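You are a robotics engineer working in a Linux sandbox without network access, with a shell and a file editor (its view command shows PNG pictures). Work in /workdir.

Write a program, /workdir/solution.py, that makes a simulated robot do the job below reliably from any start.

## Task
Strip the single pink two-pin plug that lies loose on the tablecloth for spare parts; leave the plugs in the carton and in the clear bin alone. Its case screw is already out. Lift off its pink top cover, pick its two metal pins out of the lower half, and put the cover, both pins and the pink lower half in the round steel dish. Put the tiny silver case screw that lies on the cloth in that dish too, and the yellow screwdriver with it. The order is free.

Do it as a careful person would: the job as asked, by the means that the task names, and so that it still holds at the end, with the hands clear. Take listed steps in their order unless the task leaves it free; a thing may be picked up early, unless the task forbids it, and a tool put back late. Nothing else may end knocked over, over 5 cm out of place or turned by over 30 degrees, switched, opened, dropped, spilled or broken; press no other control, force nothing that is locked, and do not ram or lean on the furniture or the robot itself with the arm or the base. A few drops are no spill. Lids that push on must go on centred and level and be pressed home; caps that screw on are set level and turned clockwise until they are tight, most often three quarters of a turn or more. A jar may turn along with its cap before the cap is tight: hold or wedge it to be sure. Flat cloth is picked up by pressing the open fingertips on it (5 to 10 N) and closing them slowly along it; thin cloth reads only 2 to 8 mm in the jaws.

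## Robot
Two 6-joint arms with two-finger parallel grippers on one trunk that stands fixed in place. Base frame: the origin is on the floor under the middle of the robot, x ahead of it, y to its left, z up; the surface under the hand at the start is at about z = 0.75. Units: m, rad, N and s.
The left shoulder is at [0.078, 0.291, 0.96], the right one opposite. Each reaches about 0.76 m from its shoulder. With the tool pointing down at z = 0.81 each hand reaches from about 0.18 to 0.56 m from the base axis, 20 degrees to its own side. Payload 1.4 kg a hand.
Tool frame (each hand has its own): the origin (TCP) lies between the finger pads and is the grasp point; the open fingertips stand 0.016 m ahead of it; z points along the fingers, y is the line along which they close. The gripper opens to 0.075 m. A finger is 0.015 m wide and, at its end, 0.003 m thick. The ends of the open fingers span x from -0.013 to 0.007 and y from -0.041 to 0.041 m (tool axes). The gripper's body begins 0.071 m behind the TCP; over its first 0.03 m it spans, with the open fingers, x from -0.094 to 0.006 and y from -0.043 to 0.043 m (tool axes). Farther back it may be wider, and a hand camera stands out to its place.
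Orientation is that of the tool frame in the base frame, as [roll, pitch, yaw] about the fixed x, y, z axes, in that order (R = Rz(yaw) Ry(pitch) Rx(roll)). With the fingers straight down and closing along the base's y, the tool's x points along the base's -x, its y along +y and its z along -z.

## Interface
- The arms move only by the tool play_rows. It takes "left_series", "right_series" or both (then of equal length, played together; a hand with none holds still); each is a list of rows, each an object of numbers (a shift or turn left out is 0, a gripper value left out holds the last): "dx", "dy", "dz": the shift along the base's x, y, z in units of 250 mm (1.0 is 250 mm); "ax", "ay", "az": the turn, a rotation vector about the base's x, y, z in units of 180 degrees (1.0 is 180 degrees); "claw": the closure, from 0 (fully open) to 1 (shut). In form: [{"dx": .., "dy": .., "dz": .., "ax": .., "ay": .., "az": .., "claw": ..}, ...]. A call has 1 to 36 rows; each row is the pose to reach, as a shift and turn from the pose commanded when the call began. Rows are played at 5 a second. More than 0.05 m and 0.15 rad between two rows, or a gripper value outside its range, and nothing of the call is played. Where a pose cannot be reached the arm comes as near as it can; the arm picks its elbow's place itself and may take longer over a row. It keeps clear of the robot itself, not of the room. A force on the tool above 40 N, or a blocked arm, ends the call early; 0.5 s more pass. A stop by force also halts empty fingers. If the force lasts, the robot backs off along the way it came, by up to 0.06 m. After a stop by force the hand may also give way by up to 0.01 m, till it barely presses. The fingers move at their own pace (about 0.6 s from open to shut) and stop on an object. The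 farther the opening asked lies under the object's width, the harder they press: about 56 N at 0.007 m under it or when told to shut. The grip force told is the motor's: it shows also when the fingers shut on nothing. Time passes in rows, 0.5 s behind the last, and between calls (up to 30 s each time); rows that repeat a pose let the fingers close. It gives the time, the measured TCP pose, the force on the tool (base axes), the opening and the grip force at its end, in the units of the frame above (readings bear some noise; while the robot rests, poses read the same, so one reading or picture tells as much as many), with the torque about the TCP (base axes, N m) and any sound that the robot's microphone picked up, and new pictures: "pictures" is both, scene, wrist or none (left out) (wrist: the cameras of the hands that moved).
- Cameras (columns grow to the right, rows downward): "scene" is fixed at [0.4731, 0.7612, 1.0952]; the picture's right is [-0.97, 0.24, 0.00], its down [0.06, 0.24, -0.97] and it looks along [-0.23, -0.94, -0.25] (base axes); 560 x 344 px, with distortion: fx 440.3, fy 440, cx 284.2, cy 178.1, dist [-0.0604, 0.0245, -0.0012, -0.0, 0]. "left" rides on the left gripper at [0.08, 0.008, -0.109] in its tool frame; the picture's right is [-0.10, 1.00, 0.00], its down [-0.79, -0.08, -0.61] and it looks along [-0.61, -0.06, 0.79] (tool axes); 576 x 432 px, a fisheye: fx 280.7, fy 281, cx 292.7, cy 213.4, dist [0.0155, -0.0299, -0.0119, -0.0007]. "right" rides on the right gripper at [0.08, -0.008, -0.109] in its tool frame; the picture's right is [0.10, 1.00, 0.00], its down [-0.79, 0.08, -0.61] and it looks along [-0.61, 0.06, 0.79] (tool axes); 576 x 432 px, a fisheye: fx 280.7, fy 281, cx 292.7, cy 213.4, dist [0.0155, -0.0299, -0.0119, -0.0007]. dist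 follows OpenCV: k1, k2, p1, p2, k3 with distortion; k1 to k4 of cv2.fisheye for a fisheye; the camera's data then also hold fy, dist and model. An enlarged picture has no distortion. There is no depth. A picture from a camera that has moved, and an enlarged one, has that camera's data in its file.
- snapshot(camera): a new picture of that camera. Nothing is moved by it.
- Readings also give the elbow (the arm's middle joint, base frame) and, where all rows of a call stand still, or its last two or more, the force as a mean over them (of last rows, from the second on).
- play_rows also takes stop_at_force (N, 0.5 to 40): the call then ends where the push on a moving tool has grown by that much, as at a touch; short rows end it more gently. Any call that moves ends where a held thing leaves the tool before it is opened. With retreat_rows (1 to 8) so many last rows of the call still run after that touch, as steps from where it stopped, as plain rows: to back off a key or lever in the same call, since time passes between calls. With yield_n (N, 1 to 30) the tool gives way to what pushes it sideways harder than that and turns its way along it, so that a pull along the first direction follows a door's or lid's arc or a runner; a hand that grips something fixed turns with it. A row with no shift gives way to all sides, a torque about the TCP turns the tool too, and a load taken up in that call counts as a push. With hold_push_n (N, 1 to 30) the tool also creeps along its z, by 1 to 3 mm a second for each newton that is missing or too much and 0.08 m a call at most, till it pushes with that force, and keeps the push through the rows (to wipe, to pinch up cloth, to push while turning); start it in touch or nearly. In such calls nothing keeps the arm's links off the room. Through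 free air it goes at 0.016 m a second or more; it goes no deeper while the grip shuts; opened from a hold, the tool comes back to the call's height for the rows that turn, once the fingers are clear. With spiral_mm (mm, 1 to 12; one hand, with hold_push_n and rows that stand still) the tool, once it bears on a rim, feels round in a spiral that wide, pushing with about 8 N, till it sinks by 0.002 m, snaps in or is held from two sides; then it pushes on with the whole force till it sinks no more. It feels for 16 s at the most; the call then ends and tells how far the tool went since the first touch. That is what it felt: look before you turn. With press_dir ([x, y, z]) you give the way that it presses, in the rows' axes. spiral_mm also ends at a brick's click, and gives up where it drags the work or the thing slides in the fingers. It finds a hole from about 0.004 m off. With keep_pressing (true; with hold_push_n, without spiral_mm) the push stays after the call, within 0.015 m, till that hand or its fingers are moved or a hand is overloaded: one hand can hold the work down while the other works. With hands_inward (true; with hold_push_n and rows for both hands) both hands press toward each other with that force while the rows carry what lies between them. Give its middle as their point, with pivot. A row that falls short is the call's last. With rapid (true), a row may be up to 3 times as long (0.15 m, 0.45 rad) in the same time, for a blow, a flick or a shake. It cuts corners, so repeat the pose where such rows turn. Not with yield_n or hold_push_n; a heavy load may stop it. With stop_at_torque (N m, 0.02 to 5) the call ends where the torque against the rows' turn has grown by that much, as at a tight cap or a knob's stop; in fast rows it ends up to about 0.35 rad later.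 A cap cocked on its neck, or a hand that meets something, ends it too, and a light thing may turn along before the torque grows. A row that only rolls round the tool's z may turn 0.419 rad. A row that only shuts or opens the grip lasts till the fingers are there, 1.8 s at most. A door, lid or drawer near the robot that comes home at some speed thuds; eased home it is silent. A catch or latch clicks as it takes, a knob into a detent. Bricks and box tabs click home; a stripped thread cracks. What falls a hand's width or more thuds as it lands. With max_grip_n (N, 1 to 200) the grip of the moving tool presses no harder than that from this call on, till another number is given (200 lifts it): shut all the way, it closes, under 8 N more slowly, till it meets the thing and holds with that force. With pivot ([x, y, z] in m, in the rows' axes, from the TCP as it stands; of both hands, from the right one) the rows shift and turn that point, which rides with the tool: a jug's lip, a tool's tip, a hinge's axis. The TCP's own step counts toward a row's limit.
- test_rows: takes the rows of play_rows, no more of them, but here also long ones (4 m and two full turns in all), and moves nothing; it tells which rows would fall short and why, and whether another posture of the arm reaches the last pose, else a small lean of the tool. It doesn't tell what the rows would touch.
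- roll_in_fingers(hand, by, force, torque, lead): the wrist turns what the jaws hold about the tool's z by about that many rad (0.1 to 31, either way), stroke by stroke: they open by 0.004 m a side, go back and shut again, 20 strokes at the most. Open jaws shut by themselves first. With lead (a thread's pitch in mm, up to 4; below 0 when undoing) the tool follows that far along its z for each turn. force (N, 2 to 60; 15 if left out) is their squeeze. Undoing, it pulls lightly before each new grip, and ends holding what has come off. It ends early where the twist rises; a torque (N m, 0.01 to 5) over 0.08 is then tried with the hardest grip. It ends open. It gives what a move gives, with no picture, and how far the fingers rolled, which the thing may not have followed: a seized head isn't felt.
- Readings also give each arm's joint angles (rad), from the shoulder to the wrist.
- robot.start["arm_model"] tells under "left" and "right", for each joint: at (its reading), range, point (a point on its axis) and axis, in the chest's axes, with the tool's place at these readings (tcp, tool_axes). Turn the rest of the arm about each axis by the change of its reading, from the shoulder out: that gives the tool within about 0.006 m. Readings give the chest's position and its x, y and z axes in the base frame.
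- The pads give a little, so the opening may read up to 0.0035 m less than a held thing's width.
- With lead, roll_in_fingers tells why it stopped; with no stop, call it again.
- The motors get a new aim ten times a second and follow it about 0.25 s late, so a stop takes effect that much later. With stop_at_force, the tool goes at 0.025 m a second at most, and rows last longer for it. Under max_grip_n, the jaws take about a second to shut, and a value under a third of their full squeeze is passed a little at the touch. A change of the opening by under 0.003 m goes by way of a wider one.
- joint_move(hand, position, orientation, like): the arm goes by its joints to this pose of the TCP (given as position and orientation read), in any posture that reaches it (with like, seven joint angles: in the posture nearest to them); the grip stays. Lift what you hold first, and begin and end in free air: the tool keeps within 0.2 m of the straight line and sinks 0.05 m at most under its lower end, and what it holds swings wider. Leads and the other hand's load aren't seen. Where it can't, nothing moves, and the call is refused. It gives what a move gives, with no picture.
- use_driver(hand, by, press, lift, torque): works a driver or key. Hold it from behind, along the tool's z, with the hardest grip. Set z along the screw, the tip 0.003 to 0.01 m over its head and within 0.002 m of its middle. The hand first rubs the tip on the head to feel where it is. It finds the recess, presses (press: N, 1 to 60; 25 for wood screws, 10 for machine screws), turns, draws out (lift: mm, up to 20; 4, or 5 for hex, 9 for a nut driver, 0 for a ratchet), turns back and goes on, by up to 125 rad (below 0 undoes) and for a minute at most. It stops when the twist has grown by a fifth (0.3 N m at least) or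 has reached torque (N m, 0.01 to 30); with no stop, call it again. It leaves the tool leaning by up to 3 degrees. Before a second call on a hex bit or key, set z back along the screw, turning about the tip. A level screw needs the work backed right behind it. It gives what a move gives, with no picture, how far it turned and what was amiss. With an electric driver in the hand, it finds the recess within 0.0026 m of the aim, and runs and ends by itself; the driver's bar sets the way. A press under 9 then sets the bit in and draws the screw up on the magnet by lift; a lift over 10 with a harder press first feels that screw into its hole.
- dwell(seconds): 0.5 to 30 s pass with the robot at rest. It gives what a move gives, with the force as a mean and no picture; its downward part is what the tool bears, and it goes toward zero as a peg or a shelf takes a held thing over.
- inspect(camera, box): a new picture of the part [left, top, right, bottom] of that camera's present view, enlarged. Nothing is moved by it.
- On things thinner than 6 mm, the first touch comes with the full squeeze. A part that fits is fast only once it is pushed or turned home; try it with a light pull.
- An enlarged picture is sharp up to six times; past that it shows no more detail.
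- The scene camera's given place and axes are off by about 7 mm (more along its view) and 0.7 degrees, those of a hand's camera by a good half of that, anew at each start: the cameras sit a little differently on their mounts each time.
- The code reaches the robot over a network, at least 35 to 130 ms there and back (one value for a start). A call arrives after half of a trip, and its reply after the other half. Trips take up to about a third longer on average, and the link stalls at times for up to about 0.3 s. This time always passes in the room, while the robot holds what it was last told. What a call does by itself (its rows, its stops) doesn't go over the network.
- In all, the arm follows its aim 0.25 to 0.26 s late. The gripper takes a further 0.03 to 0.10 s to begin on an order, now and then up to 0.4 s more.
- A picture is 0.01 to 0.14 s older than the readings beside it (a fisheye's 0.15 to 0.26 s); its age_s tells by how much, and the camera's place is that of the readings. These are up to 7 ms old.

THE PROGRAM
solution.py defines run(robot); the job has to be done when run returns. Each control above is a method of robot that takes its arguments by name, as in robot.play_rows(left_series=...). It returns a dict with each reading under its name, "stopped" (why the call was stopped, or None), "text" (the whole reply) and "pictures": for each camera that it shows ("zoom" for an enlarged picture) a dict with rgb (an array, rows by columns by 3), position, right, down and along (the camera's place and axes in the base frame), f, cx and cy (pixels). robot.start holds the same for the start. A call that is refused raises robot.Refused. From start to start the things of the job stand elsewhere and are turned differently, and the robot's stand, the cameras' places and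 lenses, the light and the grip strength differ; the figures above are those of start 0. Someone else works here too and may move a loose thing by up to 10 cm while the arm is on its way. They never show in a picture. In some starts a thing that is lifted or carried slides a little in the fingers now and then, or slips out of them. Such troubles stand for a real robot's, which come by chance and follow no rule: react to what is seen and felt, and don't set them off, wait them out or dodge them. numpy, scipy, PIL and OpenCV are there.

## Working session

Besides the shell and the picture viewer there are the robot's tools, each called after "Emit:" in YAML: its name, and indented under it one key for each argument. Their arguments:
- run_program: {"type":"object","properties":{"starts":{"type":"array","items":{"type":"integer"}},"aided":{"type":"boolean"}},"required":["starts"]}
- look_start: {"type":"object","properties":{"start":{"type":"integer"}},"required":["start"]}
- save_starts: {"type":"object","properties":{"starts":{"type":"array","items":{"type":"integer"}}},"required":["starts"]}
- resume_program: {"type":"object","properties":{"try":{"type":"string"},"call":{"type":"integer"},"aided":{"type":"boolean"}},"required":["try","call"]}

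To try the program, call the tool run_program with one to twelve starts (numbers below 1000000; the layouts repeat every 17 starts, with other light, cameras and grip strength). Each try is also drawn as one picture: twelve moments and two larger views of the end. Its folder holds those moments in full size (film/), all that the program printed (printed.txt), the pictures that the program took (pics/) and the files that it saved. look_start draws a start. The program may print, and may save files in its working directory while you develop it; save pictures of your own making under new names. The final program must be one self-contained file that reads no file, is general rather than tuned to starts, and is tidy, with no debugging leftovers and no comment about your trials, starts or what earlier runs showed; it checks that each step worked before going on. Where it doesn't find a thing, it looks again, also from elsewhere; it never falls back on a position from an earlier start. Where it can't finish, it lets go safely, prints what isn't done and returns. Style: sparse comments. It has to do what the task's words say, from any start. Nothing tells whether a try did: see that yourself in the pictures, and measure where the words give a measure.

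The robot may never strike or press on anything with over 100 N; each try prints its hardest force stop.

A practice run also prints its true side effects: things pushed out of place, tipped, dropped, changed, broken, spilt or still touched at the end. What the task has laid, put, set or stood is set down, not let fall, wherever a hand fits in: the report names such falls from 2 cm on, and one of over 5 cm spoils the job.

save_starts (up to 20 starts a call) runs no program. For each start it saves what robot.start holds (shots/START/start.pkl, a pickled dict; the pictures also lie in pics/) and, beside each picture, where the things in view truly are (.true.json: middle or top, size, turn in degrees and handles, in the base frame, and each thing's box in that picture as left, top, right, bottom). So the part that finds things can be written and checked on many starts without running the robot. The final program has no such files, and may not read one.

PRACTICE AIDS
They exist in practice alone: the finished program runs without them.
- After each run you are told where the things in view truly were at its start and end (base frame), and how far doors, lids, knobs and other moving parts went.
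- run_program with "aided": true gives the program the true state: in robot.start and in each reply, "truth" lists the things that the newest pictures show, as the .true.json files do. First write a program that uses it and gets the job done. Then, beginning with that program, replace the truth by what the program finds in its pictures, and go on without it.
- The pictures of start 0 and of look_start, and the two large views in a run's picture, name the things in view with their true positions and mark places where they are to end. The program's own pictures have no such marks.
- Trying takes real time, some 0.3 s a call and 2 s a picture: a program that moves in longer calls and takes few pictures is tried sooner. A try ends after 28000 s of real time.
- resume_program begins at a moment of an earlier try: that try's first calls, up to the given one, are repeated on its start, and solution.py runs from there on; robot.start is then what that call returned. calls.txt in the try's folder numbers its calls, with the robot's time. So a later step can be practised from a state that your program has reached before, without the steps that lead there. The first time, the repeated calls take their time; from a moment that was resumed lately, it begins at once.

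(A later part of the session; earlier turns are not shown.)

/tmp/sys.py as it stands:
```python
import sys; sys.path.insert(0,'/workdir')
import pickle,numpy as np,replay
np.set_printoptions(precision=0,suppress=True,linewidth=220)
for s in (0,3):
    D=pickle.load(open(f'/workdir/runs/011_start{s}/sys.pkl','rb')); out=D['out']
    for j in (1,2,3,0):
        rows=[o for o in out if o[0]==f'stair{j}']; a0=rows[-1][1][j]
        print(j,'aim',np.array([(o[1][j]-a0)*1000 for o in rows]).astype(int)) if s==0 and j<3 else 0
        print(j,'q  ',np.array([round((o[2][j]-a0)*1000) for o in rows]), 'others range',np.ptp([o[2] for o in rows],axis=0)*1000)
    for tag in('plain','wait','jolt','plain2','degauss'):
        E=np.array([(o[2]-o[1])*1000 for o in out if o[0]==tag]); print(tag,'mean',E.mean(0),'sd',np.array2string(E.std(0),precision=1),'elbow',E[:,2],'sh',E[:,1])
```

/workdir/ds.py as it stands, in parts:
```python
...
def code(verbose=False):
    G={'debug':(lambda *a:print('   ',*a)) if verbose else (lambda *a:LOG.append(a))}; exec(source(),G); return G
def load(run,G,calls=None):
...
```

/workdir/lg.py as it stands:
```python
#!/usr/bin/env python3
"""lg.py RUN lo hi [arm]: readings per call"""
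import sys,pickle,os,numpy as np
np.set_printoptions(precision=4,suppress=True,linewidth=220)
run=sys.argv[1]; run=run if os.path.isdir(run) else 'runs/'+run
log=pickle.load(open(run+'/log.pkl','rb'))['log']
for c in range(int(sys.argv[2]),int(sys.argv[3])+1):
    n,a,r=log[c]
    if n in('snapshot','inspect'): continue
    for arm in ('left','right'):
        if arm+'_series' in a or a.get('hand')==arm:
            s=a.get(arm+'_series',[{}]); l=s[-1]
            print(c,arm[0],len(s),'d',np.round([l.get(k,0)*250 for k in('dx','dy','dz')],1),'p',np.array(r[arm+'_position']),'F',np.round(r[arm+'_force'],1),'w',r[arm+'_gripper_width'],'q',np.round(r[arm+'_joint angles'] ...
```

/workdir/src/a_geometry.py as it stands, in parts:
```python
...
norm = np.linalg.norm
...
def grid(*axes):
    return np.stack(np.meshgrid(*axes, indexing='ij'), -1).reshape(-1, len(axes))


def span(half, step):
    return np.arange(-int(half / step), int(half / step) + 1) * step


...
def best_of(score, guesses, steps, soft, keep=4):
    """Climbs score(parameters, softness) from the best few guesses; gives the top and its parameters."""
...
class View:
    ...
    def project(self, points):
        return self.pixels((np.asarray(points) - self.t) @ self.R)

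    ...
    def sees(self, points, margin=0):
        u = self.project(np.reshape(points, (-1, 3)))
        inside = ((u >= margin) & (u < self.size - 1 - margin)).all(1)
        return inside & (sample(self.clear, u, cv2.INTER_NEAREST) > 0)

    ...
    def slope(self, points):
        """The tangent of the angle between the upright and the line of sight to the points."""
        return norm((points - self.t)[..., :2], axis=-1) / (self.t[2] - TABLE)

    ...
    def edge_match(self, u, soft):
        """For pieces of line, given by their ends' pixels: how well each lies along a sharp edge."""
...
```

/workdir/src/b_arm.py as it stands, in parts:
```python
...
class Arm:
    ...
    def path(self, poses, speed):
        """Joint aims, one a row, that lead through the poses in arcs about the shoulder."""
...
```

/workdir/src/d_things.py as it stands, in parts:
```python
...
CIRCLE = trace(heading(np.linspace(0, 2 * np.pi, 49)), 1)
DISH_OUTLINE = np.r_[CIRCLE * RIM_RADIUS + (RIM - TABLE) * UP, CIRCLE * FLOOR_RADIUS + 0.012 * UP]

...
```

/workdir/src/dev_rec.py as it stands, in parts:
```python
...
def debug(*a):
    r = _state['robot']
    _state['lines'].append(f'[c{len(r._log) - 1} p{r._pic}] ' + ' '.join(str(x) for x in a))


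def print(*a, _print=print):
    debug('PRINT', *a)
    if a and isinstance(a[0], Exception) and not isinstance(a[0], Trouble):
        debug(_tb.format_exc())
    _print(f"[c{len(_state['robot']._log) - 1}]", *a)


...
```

Emit:
run_program:
  starts: [120,121,122,123,124,125,126,127]
  aided: true

```text
start 120: the program ran to its end; ended at 464 s after 311 calls; force stops 0; side effects: none; picture: runs/018_start120/film.png
truly, at the start (base frame, m): plug cover middle [0.461, 0.0, 0.762], turned -90.0 degrees; parts dish top [0.523, -0.185, 0.764], turned -12.0 degrees; plug pin middle [0.534, -0.07, 0.754], turned 111.0 degrees; plug pin middle [0.402, -0.088, 0.754], turned 168.0 degrees; upper-row plug middle [0.461, 0.0, 0.754], turned -90.0 degrees; yellow screwdriver middle [0.391, 0.17, 0.759], turned -91.0 degrees; steel parts dish middle [0.523, -0.185, 0.771], turned -12.0 degrees
truly, at the end (base frame, m): plug cover middle [0.53, -0.151, 0.768], turned -76.0 degrees; parts dish top [0.523, -0.185, 0.764], turned -12.0 degrees; plug pin middle [0.491, -0.173, 0.768], turned 120.0 degrees; plug pin middle [0.503, -0.214, 0.768], turned 101.0 degrees; upper-row plug middle [0.543, -0.209, 0.768], turned -78.0 degrees; case screw middle [0.517, -0.192, 0.766], turned -47.0 degrees; yellow screwdriver middle [0.507, -0.183, 0.784], turned -168.0 degrees; terminal screw middle [0.513, -0.212, 0.772], turned to 0.0 degrees (shut 720.0, open 0.0); terminal screw middle [0.5, -0.168, 0.772], turned to 0.0 degrees (shut 720.0, open 0.0); steel parts dish middle [0.523, -0.185, 0.771], turned -12.0 degrees
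truly, parts that move: terminal screw turns from 720 (shut) to 0 (open) degrees: 0 at the start, 0 to 0 on the way, 0 at the end; terminal screw turns from 720 (shut) to 0 (open) degrees: 0 at the start, 0 to 0 on the way, 0 at the end; terminal screw turns from 720 (shut) to 0 (open) degrees: 0 at the start, 0 to 0 on the way, 0 at the end; carton lock tab turns from 0 (shut) to 120 (open) degrees: 165 at the start, 165 to 165 on the way, 165 at the end; wide carton flap turns from 0 (shut) to 120 (open) degrees: 214 at the start, 214 to 214 on the way, 214 at the end; previous channel key slides from 0 (shut) to 1 (open) mm: -0 at the start, -0 to -0 on the way, -0 at the end; next channel key slides from 0 (shut) to 1 (open) mm: -0 at the start, -0 to -0 on the way, -0 at the end; volume down key slides from 0 (shut) to 1 (open) mm: -0 at the start, -0 to -0 on the way, -0 at the end
[c311] stored ['screw', 'pin', 'pin', 'shell', 'shell', 'screwdriver']

start 121: the program ran to its end; ended at 471 s after 298 calls; force stops 0; side effects: none; picture: runs/018_start121/film.png
truly, at the start (base frame, m): plug cover middle [0.449, 0.122, 0.762], turned -90.0 degrees; parts dish top [0.411, -0.203, 0.764], turned -69.0 degrees; plug pin middle [0.504, 0.159, 0.754], turned 91.0 degrees; plug pin middle [0.539, -0.003, 0.754], turned 131.0 degrees; upper-row plug middle [0.449, 0.122, 0.754], turned -90.0 degrees; yellow screwdriver middle [0.358, 0.403, 0.759], turned 179.0 degrees; steel parts dish middle [0.411, -0.203, 0.771], turned -69.0 degrees
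truly, at the end (base frame, m): plug cover middle [0.44, -0.198, 0.768], turned -143.0 degrees; parts dish top [0.411, -0.203, 0.764], turned -69.0 degrees; plug pin middle [0.37, -0.182, 0.768], turned 39.0 degrees; plug pin middle [0.415, -0.172, 0.768], turned 113.0 degrees; upper-row plug middle [0.392, -0.233, 0.768], turned -142.0 degrees; case screw middle [0.411, -0.203, 0.771], turned -65.0 degrees; yellow screwdriver middle [0.423, -0.185, 0.784], turned 26.0 degrees; terminal screw middle [0.376, -0.19, 0.772], turned to 0.0 degrees (shut 720.0, open 0.0); steel parts dish middle [0.411, -0.203, 0.771], turned -69.0 degrees; terminal screw middle [0.424, -0.168, 0.772], turned to 0.0 degrees (shut 720.0, open 0.0); previous channel key middle [0.583, 0.507, 0.772], slid to -0.0 (shut 0.0, open 0.001); remote control middle [0.578, 0.52, 0.761], turned -92.0 degrees; next channel key middle [0.596, 0.507, 0.772], slid to -0.0 (shut 0.0, open 0.001)
truly, parts that move: terminal screw turns from 720 (shut) to 0 (open) degrees: 0 at the start, 0 to 0 on the way, 0 at the end; previous channel key slides from 0 (shut) to 1 (open) mm: -0 at the start, -0 to -0 on the way, -0 at the end; next channel key slides from 0 (shut) to 1 (open) mm: -0 at the start, -0 to -0 on the way, -0 at the end; carton lock tab turns from 0 (shut) to 120 (open) degrees: 165 at the start, 165 to 165 on the way, 165 at the end; wide carton flap turns from 0 (shut) to 120 (open) degrees: 214 at the start, 214 to 214 on the way, 214 at the end; narrow carton flap turns from 0 (shut) to 120 (open) degrees: 103 at the start, 103 to 103 on the way, 103 at the end; remote power key slides from 0 (shut) to 1 (open) mm: -0 at the start, -0 to -0 on the way, -0 at the end; volume down key slides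 from 0 (shut) to 1 (open) mm: -0 at the start, -0 to -0 on the way, -0 at the end
[c298] stored ['screw', 'pin', 'pin', 'shell', 'shell', 'screwdriver']

start 122: the program ran to its end; ended at 354 s after 188 calls; force stops 0; side effects: none; picture: runs/018_start122/film.png
truly, at the start (base frame, m): plug cover middle [0.429, 0.0, 0.762], turned -90.0 degrees; parts dish top [0.381, -0.166, 0.764], turned -165.0 degrees; plug pin middle [0.501, -0.044, 0.754], turned -148.0 degrees; plug pin middle [0.473, 0.115, 0.754], turned 21.0 degrees; upper-row plug middle [0.429, 0.0, 0.754], turned -90.0 degrees; yellow screwdriver middle [0.366, 0.145, 0.759], turned 120.0 degrees; steel parts dish middle [0.381, -0.166, 0.771], turned -165.0 degrees
truly, at the end (base frame, m): plug cover middle [0.429, 0.0, 0.762], turned -90.0 degrees; parts dish top [0.381, -0.166, 0.764], turned -165.0 degrees; plug pin middle [0.501, -0.044, 0.754], turned -148.0 degrees; plug pin middle [0.345, -0.155, 0.768], turned 16.0 degrees; upper-row plug middle [0.429, 0.0, 0.754], turned -90.0 degrees; case screw middle [0.385, -0.153, 0.766], turned -11.0 degrees; yellow screwdriver middle [0.396, -0.164, 0.784], turned 36.0 degrees; terminal screw middle [0.348, -0.165, 0.772], turned to 0.0 degrees (shut 720.0, open 0.0); steel parts dish middle [0.381, -0.166, 0.771], turned -165.0 degrees; remote control middle [0.629, 0.47, 0.761], turned -92.0 degrees
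truly, parts that move: terminal screw turns from 720 (shut) to 0 (open) degrees: 0 at the start, 0 to 0 on the way, 0 at the end; terminal screw turns from 720 (shut) to 0 (open) degrees: 0 at the start, 0 to 0 on the way, 0 at the end; terminal screw turns from 720 (shut) to 0 (open) degrees: 0 at the start, 0 to 0 on the way, 0 at the end; carton lock tab turns from 0 (shut) to 120 (open) degrees: 165 at the start, 165 to 165 on the way, 165 at the end; wide carton flap turns from 0 (shut) to 120 (open) degrees: 214 at the start, 214 to 214 on the way, 214 at the end; previous channel key slides from 0 (shut) to 1 (open) mm: -0 at the start, -0 to -0 on the way, -0 at the end; next channel key slides from 0 (shut) to 1 (open) mm: -0 at the start, -0 to -0 on the way, -0 at the end; volume down key slides from 0 (shut) to 1 (open) mm: -0 at the start, -0 to -0 on the way, -0 at the end
[c149] the right arm cannot go there
[c149] the right arm cannot go there
[c149] the right arm cannot go there
[c149] the right arm cannot go there
[c149] the right arm cannot go there
[c149] the right arm cannot go there
[c149] the right arm cannot go there
[c149] the right arm cannot go there
[c149] the right arm cannot go there
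[c149] the right arm cannot go there
[c149] the right arm cannot go there
[c149] the right arm cannot go there
[c149] the right arm cannot go there
[c149] the right arm cannot go there
[c149] the right arm cannot go there
[c149] the right arm cannot go there
[c149] the right arm cannot go there
[c149] the right arm cannot go there
[c149] the right arm cannot go there
[c149] the right arm cannot go there
[c149] the right arm cannot go there
[c149] the right arm cannot go there
[c149] the right arm cannot go there
[c149] the right arm cannot go there
[c149] the right arm cannot go there
[c149] the right arm cannot go there
[c149] the right arm cannot go there
[c188] stored ['screw', 'pin', 'screwdriver']

start 123: the program ran to its end; ended at 512 s after 313 calls; force stops 0; side effects: none; picture: runs/018_start123/film.png
truly, at the start (base frame, m): plug cover middle [0.409, 0.0, 0.762], turned -90.0 degrees; parts dish top [0.372, -0.173, 0.764], turned -148.0 degrees; plug pin middle [0.436, 0.077, 0.754], turned 51.0 degrees; plug pin middle [0.482, -0.027, 0.754], turned 38.0 degrees; upper-row plug middle [0.409, 0.0, 0.754], turned -90.0 degrees; yellow screwdriver middle [0.45, 0.287, 0.759], turned 50.0 degrees; steel parts dish middle [0.372, -0.173, 0.771], turned -148.0 degrees
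truly, at the end (base frame, m): plug cover middle [0.354, -0.198, 0.768], turned -145.0 degrees; parts dish top [0.372, -0.173, 0.764], turned -148.0 degrees; plug pin middle [0.376, -0.141, 0.768], turned 87.0 degrees; plug pin middle [0.334, -0.177, 0.766], turned -149.0 degrees; upper-row plug middle [0.403, -0.168, 0.768], turned -147.0 degrees; case screw middle [0.376, -0.178, 0.766], turned 9.0 degrees; yellow screwdriver middle [0.384, -0.177, 0.784], turned -42.0 degrees; terminal screw middle [0.345, -0.175, 0.767], turned to 0.0 degrees (shut 720.0, open 0.0); steel parts dish middle [0.372, -0.173, 0.771], turned -148.0 degrees; terminal screw middle [0.386, -0.142, 0.772], turned to 0.0 degrees (shut 720.0, open 0.0); remote control middle [0.629, 0.47, 0.761], turned -92.0 degrees
truly, parts that move: terminal screw turns from 720 (shut) to 0 (open) degrees: 0 at the start, 0 to 0 on the way, -0 at the end; terminal screw turns from 720 (shut) to 0 (open) degrees: 0 at the start, 0 to 0 on the way, 0 at the end; terminal screw turns from 720 (shut) to 0 (open) degrees: 0 at the start, 0 to 0 on the way, 0 at the end; previous channel key slides from 0 (shut) to 1 (open) mm: -0 at the start, -0 to -0 on the way, -0 at the end; next channel key slides from 0 (shut) to 1 (open) mm: -0 at the start, -0 to -0 on the way, -0 at the end; volume down key slides from 0 (shut) to 1 (open) mm: -0 at the start, -0 to -0 on the way, -0 at the end; volume up key slides from 0 (shut) to 1 (open) mm: -0 at the start, -0 to -0 on the way, -0 at the end; carton lock tab turns from 0 (shut) to 120 (open) degrees: 165 at the start, 165 to 165 on the way, 165 at the end
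[c182] the lower half came up with the cover
[c313] stored ['screw', 'pin', 'pin', 'shell', 'shell', 'screwdriver']

start 124: the program ran to its end; ended at 237 s after 145 calls; force stops 0; side effects: none; picture: runs/018_start124/film.png
truly, at the start (base frame, m): plug cover middle [0.449, 0.032, 0.762], turned -90.0 degrees; parts dish top [0.508, -0.102, 0.764], turned 102.0 degrees; plug pin middle [0.558, 0.122, 0.754], turned 29.0 degrees; plug pin middle [0.428, 0.089, 0.754], turned 57.0 degrees; upper-row plug middle [0.449, 0.032, 0.754], turned -90.0 degrees; yellow screwdriver middle [0.361, 0.229, 0.759], turned 49.0 degrees; steel parts dish middle [0.508, -0.102, 0.771], turned 102.0 degrees
truly, at the end (base frame, m): plug cover middle [0.449, 0.032, 0.762], turned -90.0 degrees; parts dish top [0.508, -0.102, 0.764], turned 102.0 degrees; plug pin middle [0.47, -0.094, 0.768], turned 21.0 degrees; plug pin middle [0.428, 0.089, 0.754], turned 57.0 degrees; upper-row plug middle [0.449, 0.032, 0.754], turned -90.0 degrees; case screw middle [0.505, -0.102, 0.771], turned -107.0 degrees; yellow screwdriver middle [0.361, 0.229, 0.759], turned 49.0 degrees; terminal screw middle [0.474, -0.103, 0.772], turned to 0.0 degrees (shut 720.0, open 0.0); steel parts dish middle [0.508, -0.102, 0.771], turned 102.0 degrees; hex nut middle [0.45, 0.032, 0.751], turned -90.0 degrees; red wire root middle [0.661, -0.015, 0.753], turned to -0.0 degrees (shut -90.0, open 90.0); stripped lead end middle [0.657, -0.004, 0.753], turned -75.0 degrees; white wire root middle [0.665, -0.012, 0.753], turned to 0.0 degrees (shut -90.0, open 90.0); red wire middle [0.67, -0.023, 0.753], turned to -0.0 degrees (shut -90.0, open 90.0); white wire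 middle [0.677, -0.016, 0.753], turned to -0.0 degrees (shut -90.0, open 90.0); socket box middle [0.7, -0.192, 0.769], turned -62.0 degrees
truly, parts that move: terminal screw turns from 720 (shut) to 0 (open) degrees: 0 at the start, 0 to 0 on the way, 0 at the end; terminal screw turns from 720 (shut) to 0 (open) degrees: 0 at the start, 0 to 0 on the way, 0 at the end; terminal screw turns from 720 (shut) to 0 (open) degrees: 0 at the start, 0 to 0 on the way, 0 at the end; previous channel key slides from 0 (shut) to 1 (open) mm: -0 at the start, -0 to -0 on the way, -0 at the end; next channel key slides from 0 (shut) to 1 (open) mm: -0 at the start, -0 to -0 on the way, -0 at the end; volume down key slides from 0 (shut) to 1 (open) mm: -0 at the start, -0 to -0 on the way, -0 at the end; volume up key slides from 0 (shut) to 1 (open) mm: -0 at the start, -0 to -0 on the way, -0 at the end; wide carton flap turns from 0 (shut) to 120 (open) degrees: 214 at the start, 214 to 214 on the way, 214 at the end
[c145] the left arm cannot go there
[c145] the left arm cannot go there
[c145] the left arm cannot go there
[c145] the left arm cannot go there
[c145] the left arm cannot go there
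[c145] the left arm cannot go there
[c145] the left arm cannot go there
[c145] the left arm cannot go there
[c145] the left arm cannot go there
[c145] the left arm cannot go there
[c145] the left arm cannot go there
[c145] the left arm cannot go there
[c145] the left arm cannot go there
[c145] the left arm cannot go there
[c145] the left arm cannot go there
[c145] the left arm cannot go there
[c145] the left arm cannot go there
[c145] the left arm cannot go there
[c145] the left arm cannot go there
[c145] the left arm cannot go there
[c145] the left arm cannot go there
[c145] the left arm cannot go there
[c145] the left arm cannot go there
[c145] the left arm cannot go there
[c145] the left arm cannot go there
[c145] the left arm cannot go there
[c145] the left arm cannot go there
[c145] the left arm cannot go there
[c145] the left arm cannot go there
[c145] the left arm cannot go there
[c145] the left arm cannot go there
[c145] the left arm cannot go there
[c145] the left arm cannot go there
[c145] the left arm cannot go there
[c145] the left arm cannot go there
[c145] the left arm cannot go there
[c145] the left arm cannot go there
[c145] the left arm cannot go there
[c145] the left arm cannot go there
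[c145] the left arm cannot go there
[c145] the left arm cannot go there
[c145] stored ['screw', 'pin']

start 125: the program ran to its end; ended at 202 s after 119 calls; force stops 0; side effects: boxed plug pin a is still touched; picture: runs/018_start125/film.png
truly, at the start (base frame, m): plug cover middle [0.499, -0.043, 0.762], turned -90.0 degrees; parts dish top [0.386, -0.281, 0.764], turned 53.0 degrees; plug pin middle [0.527, -0.118, 0.754], turned 29.0 degrees; plug pin middle [0.451, 0.008, 0.754], turned -89.0 degrees; upper-row plug middle [0.499, -0.043, 0.754], turned -90.0 degrees; yellow screwdriver middle [0.488, 0.219, 0.759], turned 55.0 degrees; steel parts dish middle [0.386, -0.281, 0.771], turned 53.0 degrees
truly, at the end (base frame, m): plug cover middle [0.499, -0.043, 0.762], turned -90.0 degrees; parts dish top [0.386, -0.281, 0.764], turned 53.0 degrees; plug pin middle [0.518, -0.121, 0.819], turned 29.0 degrees; plug pin middle [0.451, 0.008, 0.754], turned -89.0 degrees; upper-row plug middle [0.499, -0.043, 0.754], turned -90.0 degrees; case screw middle [0.38, -0.279, 0.766], turned 58.0 degrees; yellow screwdriver middle [0.488, 0.219, 0.759], turned 55.0 degrees; terminal screw middle [0.523, -0.13, 0.824], turned to 0.0 degrees (shut 720.0, open 0.0); steel parts dish middle [0.386, -0.281, 0.771], turned 53.0 degrees; socket box middle [0.75, -0.142, 0.769], turned -62.0 degrees; red wire root middle [0.711, 0.035, 0.753], turned to -0.0 degrees (shut -90.0, open 90.0); red wire middle [0.72, 0.027, 0.753], turned to -0.0 degrees (shut -90.0, open 90.0); stripped lead end middle [0.707, 0.046, 0.753], turned -75.0 degrees; white wire root middle [0.715, 0.037, 0.753], turned to 0.0 degrees (shut -90.0, open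 90.0); white wire middle [0.727, 0.034, 0.753], turned to -0.0 degrees (shut -90.0, open 90.0); handled pink plug middle [0.934, -0.139, 0.762], turned -95.0 degrees
truly, parts that move: terminal screw turns from 720 (shut) to 0 (open) degrees: 0 at the start, 0 to 0 on the way, 0 at the end; carton lock tab turns from 0 (shut) to 120 (open) degrees: 165 at the start, 165 to 165 on the way, 165 at the end; wide carton flap turns from 0 (shut) to 120 (open) degrees: 214 at the start, 214 to 214 on the way, 214 at the end; narrow carton flap turns from 0 (shut) to 120 (open) degrees: 103 at the start, 103 to 103 on the way, 103 at the end; terminal screw turns from 720 (shut) to 0 (open) degrees: 0 at the start, 0 to 0 on the way, 0 at the end; terminal screw turns from 720 (shut) to 0 (open) degrees: 0 at the start, 0 to 0 on the way, 0 at the end; previous channel key slides from 0 (shut) to 1 (open) mm: -0 at the start, -0 to -0 on the way, -0 at the end; next channel key slides from 0 (shut) to 1 (open) mm: -0 at the start, -0 to -0 on the way, -0 at the end
[c119] the right arm cannot go there
[c119] the right arm cannot go there
[c119] the right arm cannot go there
[c119] the right arm cannot go there
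[c119] the right arm cannot go there
[c119] the right arm cannot go there
[c119] the right arm cannot go there
[c119] the right arm cannot go there
[c119] the right arm cannot go there
[c119] the right arm cannot go there
[c119] the right arm cannot go there
[c119] the right arm cannot go there
[c119] the right arm cannot go there
[c119] the right arm cannot go there
[c119] the right arm cannot go there
[c119] the right arm cannot go there
[c119] the right arm cannot go there
[c119] the right arm cannot go there
[c119] the right arm cannot go there
[c119] the right arm cannot go there
[c119] the right arm cannot go there
[c119] the right arm cannot go there
[c119] the right arm cannot go there
[c119] the right arm cannot go there
[c119] the right arm cannot go there
[c119] the right arm cannot go there
[c119] the right arm cannot go there
[c119] the right arm cannot go there
[c119] the right arm cannot go there
[c119] the right arm cannot go there
[c119] the right arm cannot go there
[c119] the right arm cannot go there
[c119] the right arm cannot go there
[c119] the right arm cannot go there
[c119] the right arm cannot go there
[c119] the right arm cannot go there
[c119] the right arm cannot go there
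[c119] the right arm cannot go there
[c119] the right arm cannot go there
[c119] the right arm cannot go there
[c119] the right arm cannot go there
[c119] stored ['screw']

start 126: the program ran to its end; ended at 2417 s after 1516 calls; force stops 0; side effects: none; picture: runs/018_start126/film.png
truly, at the start (base frame, m): plug cover middle [0.38, 0.254, 0.762], turned -45.0 degrees; parts dish top [0.452, 0.013, 0.764], turned -27.0 degrees; plug pin middle [0.463, 0.388, 0.754], turned 66.0 degrees; plug pin middle [0.38, 0.34, 0.754], turned -174.0 degrees; upper-row plug middle [0.38, 0.254, 0.754], turned -45.0 degrees; case screw middle [0.232, 0.102, 0.757], turned -3.0 degrees; yellow screwdriver middle [0.282, 0.441, 0.759], turned -100.0 degrees; steel parts dish middle [0.452, 0.013, 0.771], turned -27.0 degrees; socket box middle [0.666, 0.324, 0.769], turned -17.0 degrees; carton lock tab middle [0.497, 0.667, 0.803], turned to 165.0 degrees (shut 0.0, open 120.0); wide carton flap middle [0.389, 0.744, 0.841], turned to 214.0 degrees (shut 0.0, open 120.0)
truly, at the end (base frame, m): plug cover middle [0.464, 0.31, 0.754], turned -90.0 degrees; parts dish top [0.452, 0.013, 0.764], turned -27.0 degrees; plug pin middle [0.463, 0.388, 0.754], turned 66.0 degrees; plug pin middle [0.38, 0.34, 0.754], turned -174.0 degrees; upper-row plug middle [0.428, 0.24, 0.754], turned -90.0 degrees; yellow screwdriver middle [0.258, 0.414, 0.758], turned -148.0 degrees; hex nut middle [0.375, 0.255, 0.751], turned -41.0 degrees; previous channel key middle [0.124, 0.7, 0.772], slid to -0.0 (shut 0.0, open 0.001); next channel key middle [0.134, 0.709, 0.772], slid to -0.0 (shut 0.0, open 0.001); remote control middle [0.112, 0.706, 0.761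], turned -47.0 degrees; volume down key middle [0.106, 0.719, 0.772], slid to -0.0 (shut 0.0, open 0.001); volume up key middle [0.116, 0.728, 0.772], slid to -0.0 (shut 0.0, open 0.001); wide carton flap middle [0.389, 0.744, 0.841], turned to 214.0 degrees (shut 0.0, open 120.0); remote power key middle [0.164, 0.769, 0.772], slid to -0.0 (shut 0.0, open 0.001); carton lock tab middle [0.497, 0.667, 0.803], turned to 165.0 degrees (shut 0.0, open 120.0); new pink plug middle [0.432, 0.744, 0.803], turned -13.0 degrees
truly, parts that move: carton lock tab turns from 0 (shut) to 120 (open) degrees: 165 at the start, 165 to 165 on the way, 165 at the end; wide carton flap turns from 0 (shut) to 120 (open) degrees: 214 at the start, 214 to 214 on the way, 214 at the end; terminal screw turns from 720 (shut) to 0 (open) degrees: 0 at the start, 0 to 0 on the way, 0 at the end; terminal screw turns from 720 (shut) to 0 (open) degrees: 0 at the start, 0 to 0 on the way, 0 at the end; terminal screw turns from 720 (shut) to 0 (open) degrees: 0 at the start, 0 to 0 on the way, 0 at the end; red wire root turns from -90 (shut) to 90 (open) degrees: -0 at the start, -0 to -0 on the way, -0 at the end; red wire turns from -90 (shut) to 90 (open) degrees: -0 at the start, -0 to -0 on the way, -0 at the end; white wire turns from -90 (shut) to 90 (open) degrees: -0 at the start, -0 to -0 on the way, -0 at the end
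[c88] the fingers missed the screw
[c403] the fingers missed the screw
[c421] the fingers missed the screw
[c436] the fingers missed the pin
[c449] the fingers missed the pin
[c468] the fingers missed the pin
[c481] the fingers missed the pin
[c512] the fingers missed the pin
[c526] the fingers missed the pin
[c550] the fingers missed the pin
[c564] the fingers missed the pin
[c596] the fingers missed the pin
[c610] the fingers missed the pin
[c637] the fingers missed the pin
[c650] the fingers missed the pin
[c683] the fingers missed the pin
[c696] the fingers missed the pin
[c709] the fingers missed the shell
[c726] the fingers missed the shell
[c743] the fingers missed the shell
[c793] the arm fell short
[c795] stopped in row 14 (left hand): the arm was blocked; the commanded pose is now the measured one
[c1516] stored []

start 127: the program ran to its end; ended at 441 s after 280 calls; force stops 0; side effects: none; picture: runs/018_start127/film.png
truly, at the start (base frame, m): plug cover middle [0.355, 0.285, 0.762], turned -45.0 degrees; parts dish top [0.434, 0.028, 0.764], turned 148.0 degrees; plug pin middle [0.427, 0.27, 0.754], turned -98.0 degrees; plug pin middle [0.245, 0.299, 0.754], turned 38.0 degrees; upper-row plug middle [0.355, 0.285, 0.754], turned -45.0 degrees; case screw middle [0.214, 0.277, 0.757], turned -89.0 degrees; yellow screwdriver middle [0.365, 0.476, 0.759], turned 69.0 degrees; steel parts dish middle [0.434, 0.028, 0.771], turned 148.0 degrees
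truly, at the end (base frame, m): plug cover middle [0.461, 0.042, 0.768], turned -127.0 degrees; parts dish top [0.434, 0.028, 0.764], turned 148.0 degrees; plug pin middle [0.427, 0.059, 0.768], turned -112.0 degrees; plug pin middle [0.399, 0.028, 0.768], turned 43.0 degrees; upper-row plug middle [0.427, -0.003, 0.768], turned -128.0 degrees; case screw middle [0.434, 0.019, 0.766], turned -10.0 degrees; yellow screwdriver middle [0.449, 0.027, 0.784], turned -31.0 degrees; terminal screw middle [0.417, 0.062, 0.772], turned to 0.0 degrees (shut 720.0, open 0.0)
truly, parts that move: terminal screw turns from 720 (shut) to 0 (open) degrees: 0 at the start, 0 to 0 on the way, 0 at the end; red wire root turns from -90 (shut) to 90 (open) degrees: -0 at the start, -0 to -0 on the way, -0 at the end; red wire turns from -90 (shut) to 90 (open) degrees: -0 at the start, -0 to -0 on the way, -0 at the end; white wire root turns from -90 (shut) to 90 (open) degrees: 0 at the start, 0 to 0 on the way, 0 at the end; white wire turns from -90 (shut) to 90 (open) degrees: -0 at the start, -0 to -0 on the way, -0 at the end; carton lock tab turns from 0 (shut) to 120 (open) degrees: 165 at the start, 165 to 165 on the way, 165 at the end; narrow carton flap turns from 0 (shut) to 120 (open) degrees: 103 at the start, 103 to 103 on the way, 103 at the end; wide carton flap turns from 0 (shut) to 120 (open) degrees: 214 at the start, 214 to 214 on the way, 214 at the end
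[c280] stored ['screw', 'pin', 'pin', 'shell', 'shell', 'screwdriver']
```

```bash
cd /workdir
grep -v "settling" runs/018_start126/debug.txt | head -52 | cut -c1-190; for r in 122 124 125; do grep -B5 -m1 "cannot go" runs/018_start$r/debug.txt | cut -c1-170; done
```

```text
[c4 p4] fingers left 0.56 [-6.296  0.8    4.11  -3.7  ]
[c7 p7] fingers right 0.61 [-2.    -1.544 10.5    0.   ]
[c31 p19] features [1804. 1638. 1782.  527. 1493.   43. 1079.  630. 1598.  951. 1021.  585. 1648. 1219.]
[c31 p19] features [2432. 2120. 2242.  702. 2057.   52. 1341.  846. 1888. 1232. 1383.  844. 2058. 1717.]
[c31 p19] matches [673. 560. 630. 193. 553.   9. 393. 227. 482. 353. 363. 244. 516. 478.]
[c31 p19] matches [678. 561. 634. 200. 554. 394. 223. 483. 357. 363. 245. 516. 484.]
[c31 p19] dish 0.49 [ 0.46  -0.003]
[c31 p19] look over [0.315 0.465 0.75 ] left [0.318 0.451 0.83 ] [33. -6.  0.]
[c35 p20] look left True [-0.122 -1.15  -0.329]
[c36 p21] shell? 0.56 0.42 [0.4   0.241 0.75 ] [0.405 0.233 0.75 ]
[c36 p21] noted plug [0.4   0.241 0.75 ] 43 0.56
[c37 p22] shaft 0.03
[c38 p23] shaft 0.4
[c38 p23] noted screwdriver [0.32  0.472 0.75 ] 258 1.0
[c38 p23] look over [0.422 0.206 0.75 ] left [0.414 0.195 0.83 ] [-14.  -6.   0.]
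[c41 p24] look left True [-0.359  0.565 -0.7  ]
[c44 p27] small? [('pin', 0.5), ('flat pin', 0.34)] [0.403 0.338 0.75 ]
[c44 p27] noted pin [0.403 0.338 0.75 ] 274 0.5
[c48 p31] small? [('pin', 0.46), ('flat pin', 0.35)] [0.499 0.369 0.75 ]
[c48 p31] noted pin [0.499 0.369 0.75 ] 159 0.46
[c51 p34] look over [0.474 0.243 0.75 ] left [0.467 0.231 0.83 ] [-8. -6.  0.]
[c54 p35] look left True [-1.577 -1.151 -0.252]
[c60 p41] small? [('pin', 0.29), ('flat pin', 0.16)] [0.504 0.426 0.75 ]
[c64 p45] look over [0.314 0.277 0.75 ] left [0.308 0.264 0.83 ] [-5. -6.  0.]
[c67 p46] look left True [2.019 0.626 0.487]
[c73 p52] small? [('upright screw', 0.07), ('screw', 0.21)] [0.172 0.172 0.75 ]
[c74 p53] small? [('upright screw', 0.15), ('screw', 0.19)] [0.17  0.126 0.75 ]
[c75 p54] small? [('upright screw', 0.65), ('screw', 0.37)] [0.245 0.095 0.75 ]
[c75 p54] noted upright screw [0.245 0.095 0.75 ] -89 0.65
[c75 p54] grip plan upright screw [0.1, 0.2] left [0.246 0.095 0.755] [-55.   6.   0.] 0.021
[c78 p55] look left True [-0.089  1.451 -0.07 ]
[c78 p55] dish 0.2 [0.59 0.08]
[c79 p56] small? [('upright screw', 0.63), ('screw', 0.22)] [0.245 0.095 0.75 ]
[c79 p56] noted upright screw [0.245 0.095 0.75 ] -64 0.63
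[c79 p56] seen upright screw [-0.04  -0.225  0.   ] 25
[c79 p56] grip plan upright screw [1.2, 6.0] left [0.246 0.094 0.758] [-47.  17.  -6.] 0.021
[c83 p57] look left True [-0.003 -1.417  0.47 ]
[c86 p57] settled 2 [ 0.168 -3.05   7.838] [ -0.625   6.52  -13.693] [0.7 0.1 5.5]
[c88 p57] closed 0.0 off [-2.929 -7.197 15.595] [ 0.29  0.04 -2.1 ]
[c88 p57] PRINT the fingers missed the screw
[c90 p57] look over [0.243 0.092 0.75 ] left [0.23  0.087 0.83 ] [-49.  -6.   0.]
[c93 p58] look left True [ 0.546  0.864 -0.342]
[c96 p61] small? [('upright screw', 0.65), ('screw', 0.16)] [0.245 0.095 0.75 ]
[c96 p61] noted upright screw [0.245 0.095 0.75 ] -46 0.65
[c96 p61] grip plan upright screw [1.2, 6.0] left [0.245 0.094 0.758] [-62.  17.  -6.] 0.021
[c99 p62] look left True [-1.201 -1.467  0.306]
[c99 p62] dish 0.25 [0.706 0.053]
[c100 p63] small? [('upright screw', 0.56), ('screw', 0.24)] [0.245 0.095 0.75 ]
[c100 p63] noted upright screw [0.245 0.095 0.75 ] -72 0.56
[c100 p63] seen upright screw [ 0.095 -0.43   0.   ] -26
[c100 p63] grip plan upright screw [6.0, 6.0] right [0.245 0.095 0.755] [66. -0.  0.] 0.021
[c105 p64] look right True [-0.079 -2.345 -0.513]
[c148 p58] dish 0.35 [ 0.392 -0.165]
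[c149 p59] small? [('pin', 0.65), ('flat pin', 0.24)] [ 0.504 -0.033  0.75 ]
[c149 p59] noted pin [ 0.504 -0.033  0.75 ] 302 0.65
[c149 p59] seen pin [-2.603 -1.012  0.   ] 5
[c149 p59] grip plan pin [1.2, 0.7] right [ 0.505 -0.033  0.753] [-58.  -0.   6.] 0.022
[c149 p59] PRINT the right arm cannot go there
[c131 p55] look left True [-3.654  7.777 -1.875]
[c131 p55] dish 0.39 [ 0.499 -0.078]
[c133 p55] settling [0.087 0.818 5.823] [-0.144 -1.061 -2.948]
[c142 p55] settled 9 [-0.615  0.297  0.202] [ 0.378 -0.457 -2.29 ] [ 2.9 -3.5  0.6]
[c143 p55] letting go 5.5 [ 8.9 -9.5  1. ]
[c145 p55] PRINT the left arm cannot go there
[c112 p52] settled 1 [-0.805  0.474  0.042] [-0.312 -0.172 -1.241] [-0.8 -1.6 -0.2]
[c114 p52] closed 5.2 off [-0.807  0.576 -0.059] [-0.4  -0.37  0.25]
[c116 p52] lifted 5.2
[c118 p53] look right True [-1.66  -0.261 -1.003]
[c119 p54] release plan (0.0, array([-0.015, -0.026,  0.767]), array([-18.,  12.,  -0.]), 'fall', 0.0)
[c119 p54] PRINT the right arm cannot go there
```

```bash
cd /workdir && grep -h "fingers [lr]" runs/018_*/debug.txt | cut -c1-100
```

```text
[c4 p4] fingers left 0.6 [  2.2     2.808   5.46  -10.   ]
[c7 p7] fingers right 0.59 [ 0.496 -2.16  -3.9   -0.6  ]
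[c4 p4] fingers left 0.66 [ 6.8    1.744  0.75  -0.7  ]
[c7 p7] fingers right 0.47 [ 0.8   0.76  6.39 10.  ]
[c4 p4] fingers left 0.58 [-1.6  -1.6   2.25 -6.3 ]
[c7 p7] fingers right 0.61 [-5.696 -4.096 -2.25  -1.9  ]
[c4 p4] fingers left 0.54 [-4.44   0.064 -4.14  -9.   ]
[c7 p7] fingers right 0.62 [-3.28   0.144  0.75  -2.5  ]
[c4 p4] fingers left 0.6 [ 4.48  -1.376  4.71   0.5  ]
[c7 p7] fingers right 0.58 [-3.704  0.6    5.85   3.6  ]
[c4 p4] fingers left 0.71 [ 3.296 -9.64   4.86  -0.8  ]
[c7 p7] fingers right 0.6 [-2.    -1.296 -0.6   -3.   ]
[c4 p4] fingers left 0.56 [-6.296  0.8    4.11  -3.7  ]
[c7 p7] fingers right 0.61 [-2.    -1.544 10.5    0.   ]
[c4 p4] fingers left 0.51 [-2.44  3.52  5.25 -1.5 ]
[c7 p7] fingers right 0.56 [-2.992  3.304 -1.14   2.   ]
```

```bash
cd /workdir && cat > leads.py <<'EOF'
#!/usr/bin/env python3
"""leads.py RUN lo hi: summed commands against the readings"""
import sys,pickle,os,glob,numpy as np
np.set_printoptions(precision=1,suppress=True,linewidth=220)
run=sys.argv[1]; run=run if os.path.isdir(run) else glob.glob(f'runs/*{run}')[-1]
log=pickle.load(open(run+'/log.pkl','rb'))['log']
aim={a:np.array(log[0][2][a+'_position']) for a in('left','right')}
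for c,(n,a,r) in enumerate(log):
    for arm in aim:
        if arm+'_series' in a:
            s=a[arm+'_series']; d=np.array([s[-1].get(k,0)*.25 for k in('dx','dy','dz')]); aim[arm]=aim[arm]+d
            p=np.array(r[arm+'_position'])
            if r.get('stopped'): aim[arm]=p
            if int(sys.argv[2])<=c<=int(sys.argv[3]) and (len(sys.argv)<5 or sys.argv[4]==arm[0]):
                t=r['text']; note=[x for x in t.split('\n') if 'short' in x or 'reach' in x]
                print(c,arm[0],len(s),'d',d*1000,'p',np.round(p*1000),'lead',(aim[arm]-p)*1000,'F',np.round(r[arm+'_force'],1),r.get('stopped') or '',' '.join(note)[:150])
        elif a.get('hand')==arm and n=='joint_move': aim[arm]=np.array(a['position'])
EOF
python3 leads.py 018_start126 0 90 l | cut -c1-230; python3 - <<'EOF'
import pickle
log=pickle.load(open('/workdir/runs/018_start126/log.pkl','rb'))['log']
print(log[80][2]['text'][:900])
EOF
```

```text
8 l 10 d [ 105.2 -164.4  -34.6] p [398. 168. 950.] lead [ 2.2 -1.5 -1. ] F [-3.9  0.8 -1.2]  
12 l 12 d [-25.6 -34.8 -69.8] p [375. 135. 876.] lead [-0.3 -2.7  2.9] F [ 3.6 -0.2  0.1]  
16 l 18 d [148.3  15.7  17.4] p [520. 148. 897.] lead [ 3.6 -0.7 -0.8] F [-3.   0.4 -0.7]  
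20 l 9 d [-49.5 195.6  41.5] p [473. 342. 930.] lead [0.6 0.8 8.2] F [-1.1  0.4 -3. ]  
24 l 18 d [-136.5   -9.5  -69.6] p [336. 334. 868.] lead [ 1.2 -0.2  0.9] F [2.5 0.7 0.3]  
28 l 12 d [ -41.7 -159.2   50.8] p [295. 175. 921.] lead [ 0.1 -0.8 -1.6] F [-2.3  1.6 -0.9]  
33 l 14 d [ -0.7 275.6 -68.5] p [296. 450. 852.] lead [-1.8  0.3 -1.2] F [-0.8 -1.2  1.6]  
39 l 14 d [ 103.8 -236.1    0.3] p [399. 213. 852.] lead [-0.6  1.  -0.6] F [-4.   2.4 -0.4]  
52 l 6 d [51.6 34.9  0.5] p [450. 246. 857.] lead [-0.4  3.1 -5.4] F [-1.7 -0.1  0.7]  
65 l 9 d [-159.    29.1    0.3] p [290. 276. 852.] lead [ 0.5  1.9 -0.1] F [ 3.4 -1.7  0.1]  
76 l 11 d [ -53.4 -157.5   -5.5] p [236. 120. 847.] lead [ 1.4  0.3 -0.3] F [ 1.8 -1.4 -0.6]  
80 l 6 d [-1.8 -1.2 -0.6] p [236. 118. 845.] lead [-0.2  1.1  0.8] F [ 1.1 -1.7 -0.4]  
81 l 9 d [ -0.4  -0.5 -68. ] p [235. 117. 781.] lead [ 0.   1.5 -2.8] F [1.2 0.2 2. ]  
84 l 5 d [-0.1  1.3 -6.4] p [236. 117. 777.] lead [-0.4  2.9 -5.7] F [-0.3 -0.6  5.8]  
85 l 2 d [-0.1  1.8 -4. ] p [236. 117. 777.] lead [-0.5  4.7 -9.7] F [0.2 0.  5.5]  left hand out of reach, approached as far as the arm can: row 1 (row 1: the arm would meet the robot's body; short by 0.005 m and 0.0 rad)
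86 l 2 d [-0.1  1.8 -4. ] p [236. 117. 777.] lead [ -0.6   6.5 -13.7] F [0.7 0.1 5.5]  left hand out of reach, approached as far as the arm can: row 1 (row 1: the arm would meet the robot's body; short by 0.005 m and 0.0 rad)
87 l 2 d [ 0.6 -6.5 13.7] p [231. 116. 782.] lead [ 4.7  1.7 -5.3] F [ 1.6  0.7 -3. ]  
88 l 3 d [0. 0. 0.] p [233. 113. 785.] lead [ 2.5  4.  -8. ] F [ 0.7 -0.4 -0.8]  
89 l 3 d [0. 0. 0.] p [233. 113. 785.] lead [ 2.6  4.1 -8. ] F [-0.3  0.  -1.3]  
90 l 7 d [-2.1 -3.8 68.4] p [231. 110. 853.] lead [ 2.3  3.7 -7.7] F [ 0.2 -0.4 -1.8]  
t: 128.8
left_position: [0.236, 0.1182, 0.845]
left_orientation: [-3.048, 0.185, 2.372]
left_force: [1.1, -1.7, -0.4]
left_mean force: [1.99, -2.7, -0.04]
left_wrist_torque: [0.06, 0.01, -0.06]
left_gripper_width: 0.0214
left_grip_force: 0.0
left_joint angles: [0.742, 0.073, 0.0, 2.3, 0.586, 1.471, -0.028]
left_elbow: [0.0881, 0.2704, 1.2227]
right_position: [0.2585, -0.4178, 0.9344]
right_orientation: [-3.13, 0.012, 2.656]
right_force: [0.9, -1.0, -0.1]
right_mean force: [1.46, 0.13, 0.38]
right_wrist_torque: [0.0, 0.01, -0.03]
right_gripper_width: 0.0753
right_grip_force: 0.0
right_joint angles: [-0.52, 0.016, 0.0, 1.988, 1.124, 1.581, -0.035]
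right_elbow: [0.0829, -0.3102, 1.2232]
left joints allow a turn about the tool's z of: [2.094, -2.094]
chest position: [0.0, 0.0, 0.96]
chest axes: [[1.0, 0.0, 0.0], [0.0, 1.0, 0.0], [0.0, 0.0, 1.0]]
```

```bash
cd /workdir && grep -A1 "regained\|STOPPED\|fell short" runs/018_start126/debug.txt | cut -c1-260 | head -12; python3 leads.py 018_start126 789 797 l | cut -c1-330; grep -B12 -m1 "cannot go" runs/018_start124/debug.txt | head -8 | cut -c1-170; python3 lg.py 018_start124 126 133 q | cut -c1-200; grep -B6 -A14 -m1 "came up" runs/018_start123/debug.txt | cut -c1-150
```

```text
[c793 p268] PRINT the arm fell short
[c794 p268] regained [-2.694  1.398 -6.198]
[c794 p268] grip plan shell [6.2, 8.5] left [0.407 0.246 0.752] [42. -0.  0.] 0.044
[c795 p268] STOPPED stopped in row 14 (left hand): the arm was blocked; the commanded pose is now the measured one | t: 1383.4
left_position: [0.3894, 0.2587, 0.8418]
--
[c796 p268] regained [ 9.2 -0.   4.6]
[c796 p268] grip plan shell [6.2, 8.5] left [0.407 0.246 0.752] [42. -0.  0.] 0.044
789 l 8 d [ 81.6 100.7   1. ] p [508. 159. 859.] lead [70.3 95.5 -9.8] F [ 0.3 -0.6  0.5]  left hand out of reach, approached as far as the arm can: row 1 (row 1: joint 4 at its end (1 is at the shoulder); short by 0.008 m and 0.017 rad)
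795 l 14 d [-111.2   99.7   -2.7] p [389. 259. 842.] lead [0. 0. 0.] F [-4.1 -0.5 -0.4] stopped in row 14 (left hand): the arm was blocked; the commanded pose is now the measured one 
797 l 5 d [ 7.4 -0.3  4.1] p [396. 258. 848.] lead [ 1.   0.7 -2.2] F [-3.3  0.2  0. ]  
[c113 p52] look left True [ 0.41  -1.322  1.406]
[c114 p52] settling [ 1.719 -0.603  9.107] [-1.553  0.487 -7.449]
[c121 p52] settled 7 [ 0.473 -0.538 -0.635] [-3.856  2.122 -6.902] [ 5.9 -1.1  1.6]
[c123 p52] closed 5.5 off [-0.174 -0.459  0.051] [-1.25  0.42  0.  ]
[c125 p52] lifted 5.5
[c127 p53] look left True [-0.675 -0.98  -2.635]
[c128 p54] release plan (0.5, array([-0.031, -0.009,  0.768]), array([-67.,  20.,   5.]), 'fall', 0.9)
[c131 p55] look left True [-3.654  7.777 -1.875]
129 l 13 d [ -90.7 -235.9  -13. ] p [ 0.4636 -0.1249  0.8293] F [ 9.9 -9.5 -1.1] w 0.0055 q [ 0.81  1.17  0.64  0.87  1.47 -0.37] 
132 l 4 d [  3.5  -7.4 -25.4] p [ 0.4705 -0.1344  0.8206] F [ 1.8 -1.7  0.2] w 0.0055 q [ 0.81  1.21  0.61  0.82  1.47 -0.36] 
133 l 5 d [-0.1 -0.1 -9. ] p [ 0.4711 -0.1362  0.8138] F [-10.8  11.1   0.3] w 0.0055 q [ 0.81  1.21  0.63  0.8   1.47 -0.36] 
[c169 p60] settling [ 0.796 -0.279  6.805] [-0.762  0.369 -4.836]
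[c176 p60] settled 7 [-0.157 -0.227 -0.403] [-0.813  0.824 -3.09 ] [-5.6 -4.4 -0.7]
[c178 p60] closed 27.6 off [-1.846 -1.463 -1.05 ] [-0.49 -0.4  -0.29]
[c180 p60] lifted 27.6
[c182 p61] look right True [ 0.338  0.271 -0.833]
[c182 p61] stands out 206 0.9
[c182 p61] PRINT the lower half came up with the cover
[c183 p61] release plan (0.2, array([0.016, 0.171, 0.76 ]), array([49., -0.,  0.]), 'fall', 0.0)
[c186 p62] look right True [ 0.003 -1.273  0.136]
[c186 p62] dish 0.22 [ 0.366 -0.178]
[c188 p62] settling [3.51  2.467 9.718] [-3.426 -2.279 -6.826]
[c192 p62] settled 4 [0.346 0.182 1.062] [-2.298 -0.926 -5.751] [0.7 0.1 1.2]
[c193 p62] letting go 27.6 [1.2 0.9 0.6]
[c198 p63] look right True [ 0.14   0.91  -0.108]
[c199 p64] dev plug [ 0.378 -0.009  0.75 ] 0.8563757707990587
[c199 p64] grip plan plug [1.4, 0.0] right [ 0.382 -0.004  0.761] [49. -0.  0.] 0.044
[c202 p65] look right True [ 0.008 -0.8    0.705]
[c202 p65] dish 0.2 [ 0.366 -0.178]
[c203 p66] shell? 0.5 0.4 [ 0.379 -0.01   0.75 ] [ 0.381 -0.008  0.75 ]
[c203 p66] noted plug [ 0.379 -0.01   0.75 ] 49 0.5
[c203 p66] seen plug [ 0.787 -1.348  0.   ] 0
```

```bash
cd /workdir && cat > e10.py <<'EOF'
from ds import *
G=code(); D=G['DISH_OUTLINE']; grid,span,best_of=G['grid'],G['span'],G['best_of']
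rows=[]
for run in sorted(glob.glob('runs/018_*')):
    d=pickle.load(open(run+'/log.pkl','rb'))
    calls=[v['call'] for v in d['views'][14:] if v['dist'] is not None][:32]
    d,views=load(run,G,set(calls))
    dish=np.r_[[float(x) for x in [l for l in open(run+'/debug.txt') if '] dish' in l][0].split('[')[2].strip(']\n').split()],0.75]
    for v in views:
        out=[]
        for lim in (99,2.0):
            def score(x,soft):
                lines=D+np.c_[x,np.full(len(x),.75)][:,None,None]
                return (v.edge_match(v.project(lines),soft)*(v.slope(lines[:,:,0])<lim)).mean(1)
            g=grid(span(.2,.004),span(.2,.004)); n=np.linalg.norm(g,axis=1)
            t,x=best_of(score,g[n<0.008]+dish[:2],[.004,.004],3.5,keep=1)
            f,y=best_of(score,g[(n>0.03)&(n<.2)]+dish[:2],[.004,.004],3.5,keep=2)
            out+=[t,np.linalg.norm(x-dish[:2])*1000,f if np.linalg.norm(y-dish[:2])>0.01 else 0]
        rows.append([int(run[-3:]),v.call,v.slope(dish),v.sees(dish+D[:,0]).mean(),v.held]+out)
R=np.array(rows); pickle.dump(R,open('/tmp/dish.pkl','wb'))
for lo,hi in ((0,.7),(.7,1.1),(1.1,1.5),(1.5,2),(2,9)):
  for vis in ((0,.5),(.5,1.1)):
    m=(R[:,2]>=lo)&(R[:,2]<hi)&(R[:,3]>=vis[0])&(R[:,3]<vis[1])
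    if m.any(): print(lo,hi,vis,m.sum(),'true',np.percentile(R[m,5],[0,50]),'err',np.percentile(R[m,6],[50,100]),'false',R[m,7].max().round(2),'| lim true',np.percentile(R[m,8],[0,50]),'false',R[m,10].max().round(2))
EOF
time python3 e10.py
```

```text
0 0.7 (0, 0.5) 9 true [0.032 0.216] err [0.556 5.731] false 0.16 | lim true [0.032 0.216] false 0.16
0 0.7 (0.5, 1.1) 32 true [0.34  0.488] err [0.453 0.825] false 0.23 | lim true [0.34  0.488] false 0.23
0.7 1.1 (0, 0.5) 20 true [0.    0.085] err [ 3.566 16.492] false 0.2 | lim true [0.    0.085] false 0.17
0.7 1.1 (0.5, 1.1) 45 true [0.288 0.503] err [0.591 1.48 ] false 0.27 | lim true [0.288 0.503] false 0.22
1.1 1.5 (0, 0.5) 19 true [0.    0.047] err [ 5.657 26.883] false 0.23 | lim true [0.    0.047] false 0.17
1.1 1.5 (0.5, 1.1) 16 true [0.205 0.419] err [0.493 0.865] false 0.25 | lim true [0.205 0.419] false 0.2
1.5 2 (0, 0.5) 28 true [0.    0.022] err [ 5.657 28.878] false 0.25 | lim true [0.    0.013] false 0.19
1.5 2 (0.5, 1.1) 4 true [0.28  0.355] err [0.675 1.382] false 0.32 | lim true [0.146 0.195] false 0.19
2 9 (0, 0.5) 27 true [0. 0.] err [ 5.657 26.455] false 0.41 | lim true [0. 0.] false 0.16
2 9 (0.5, 1.1) 5 true [0.184 0.309] err [1.308 2.545] false 0.24 | lim true [0.096 0.113] false 0.17
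real	4m32.446s
user	3m55.702s
sys	0m15.004s
```

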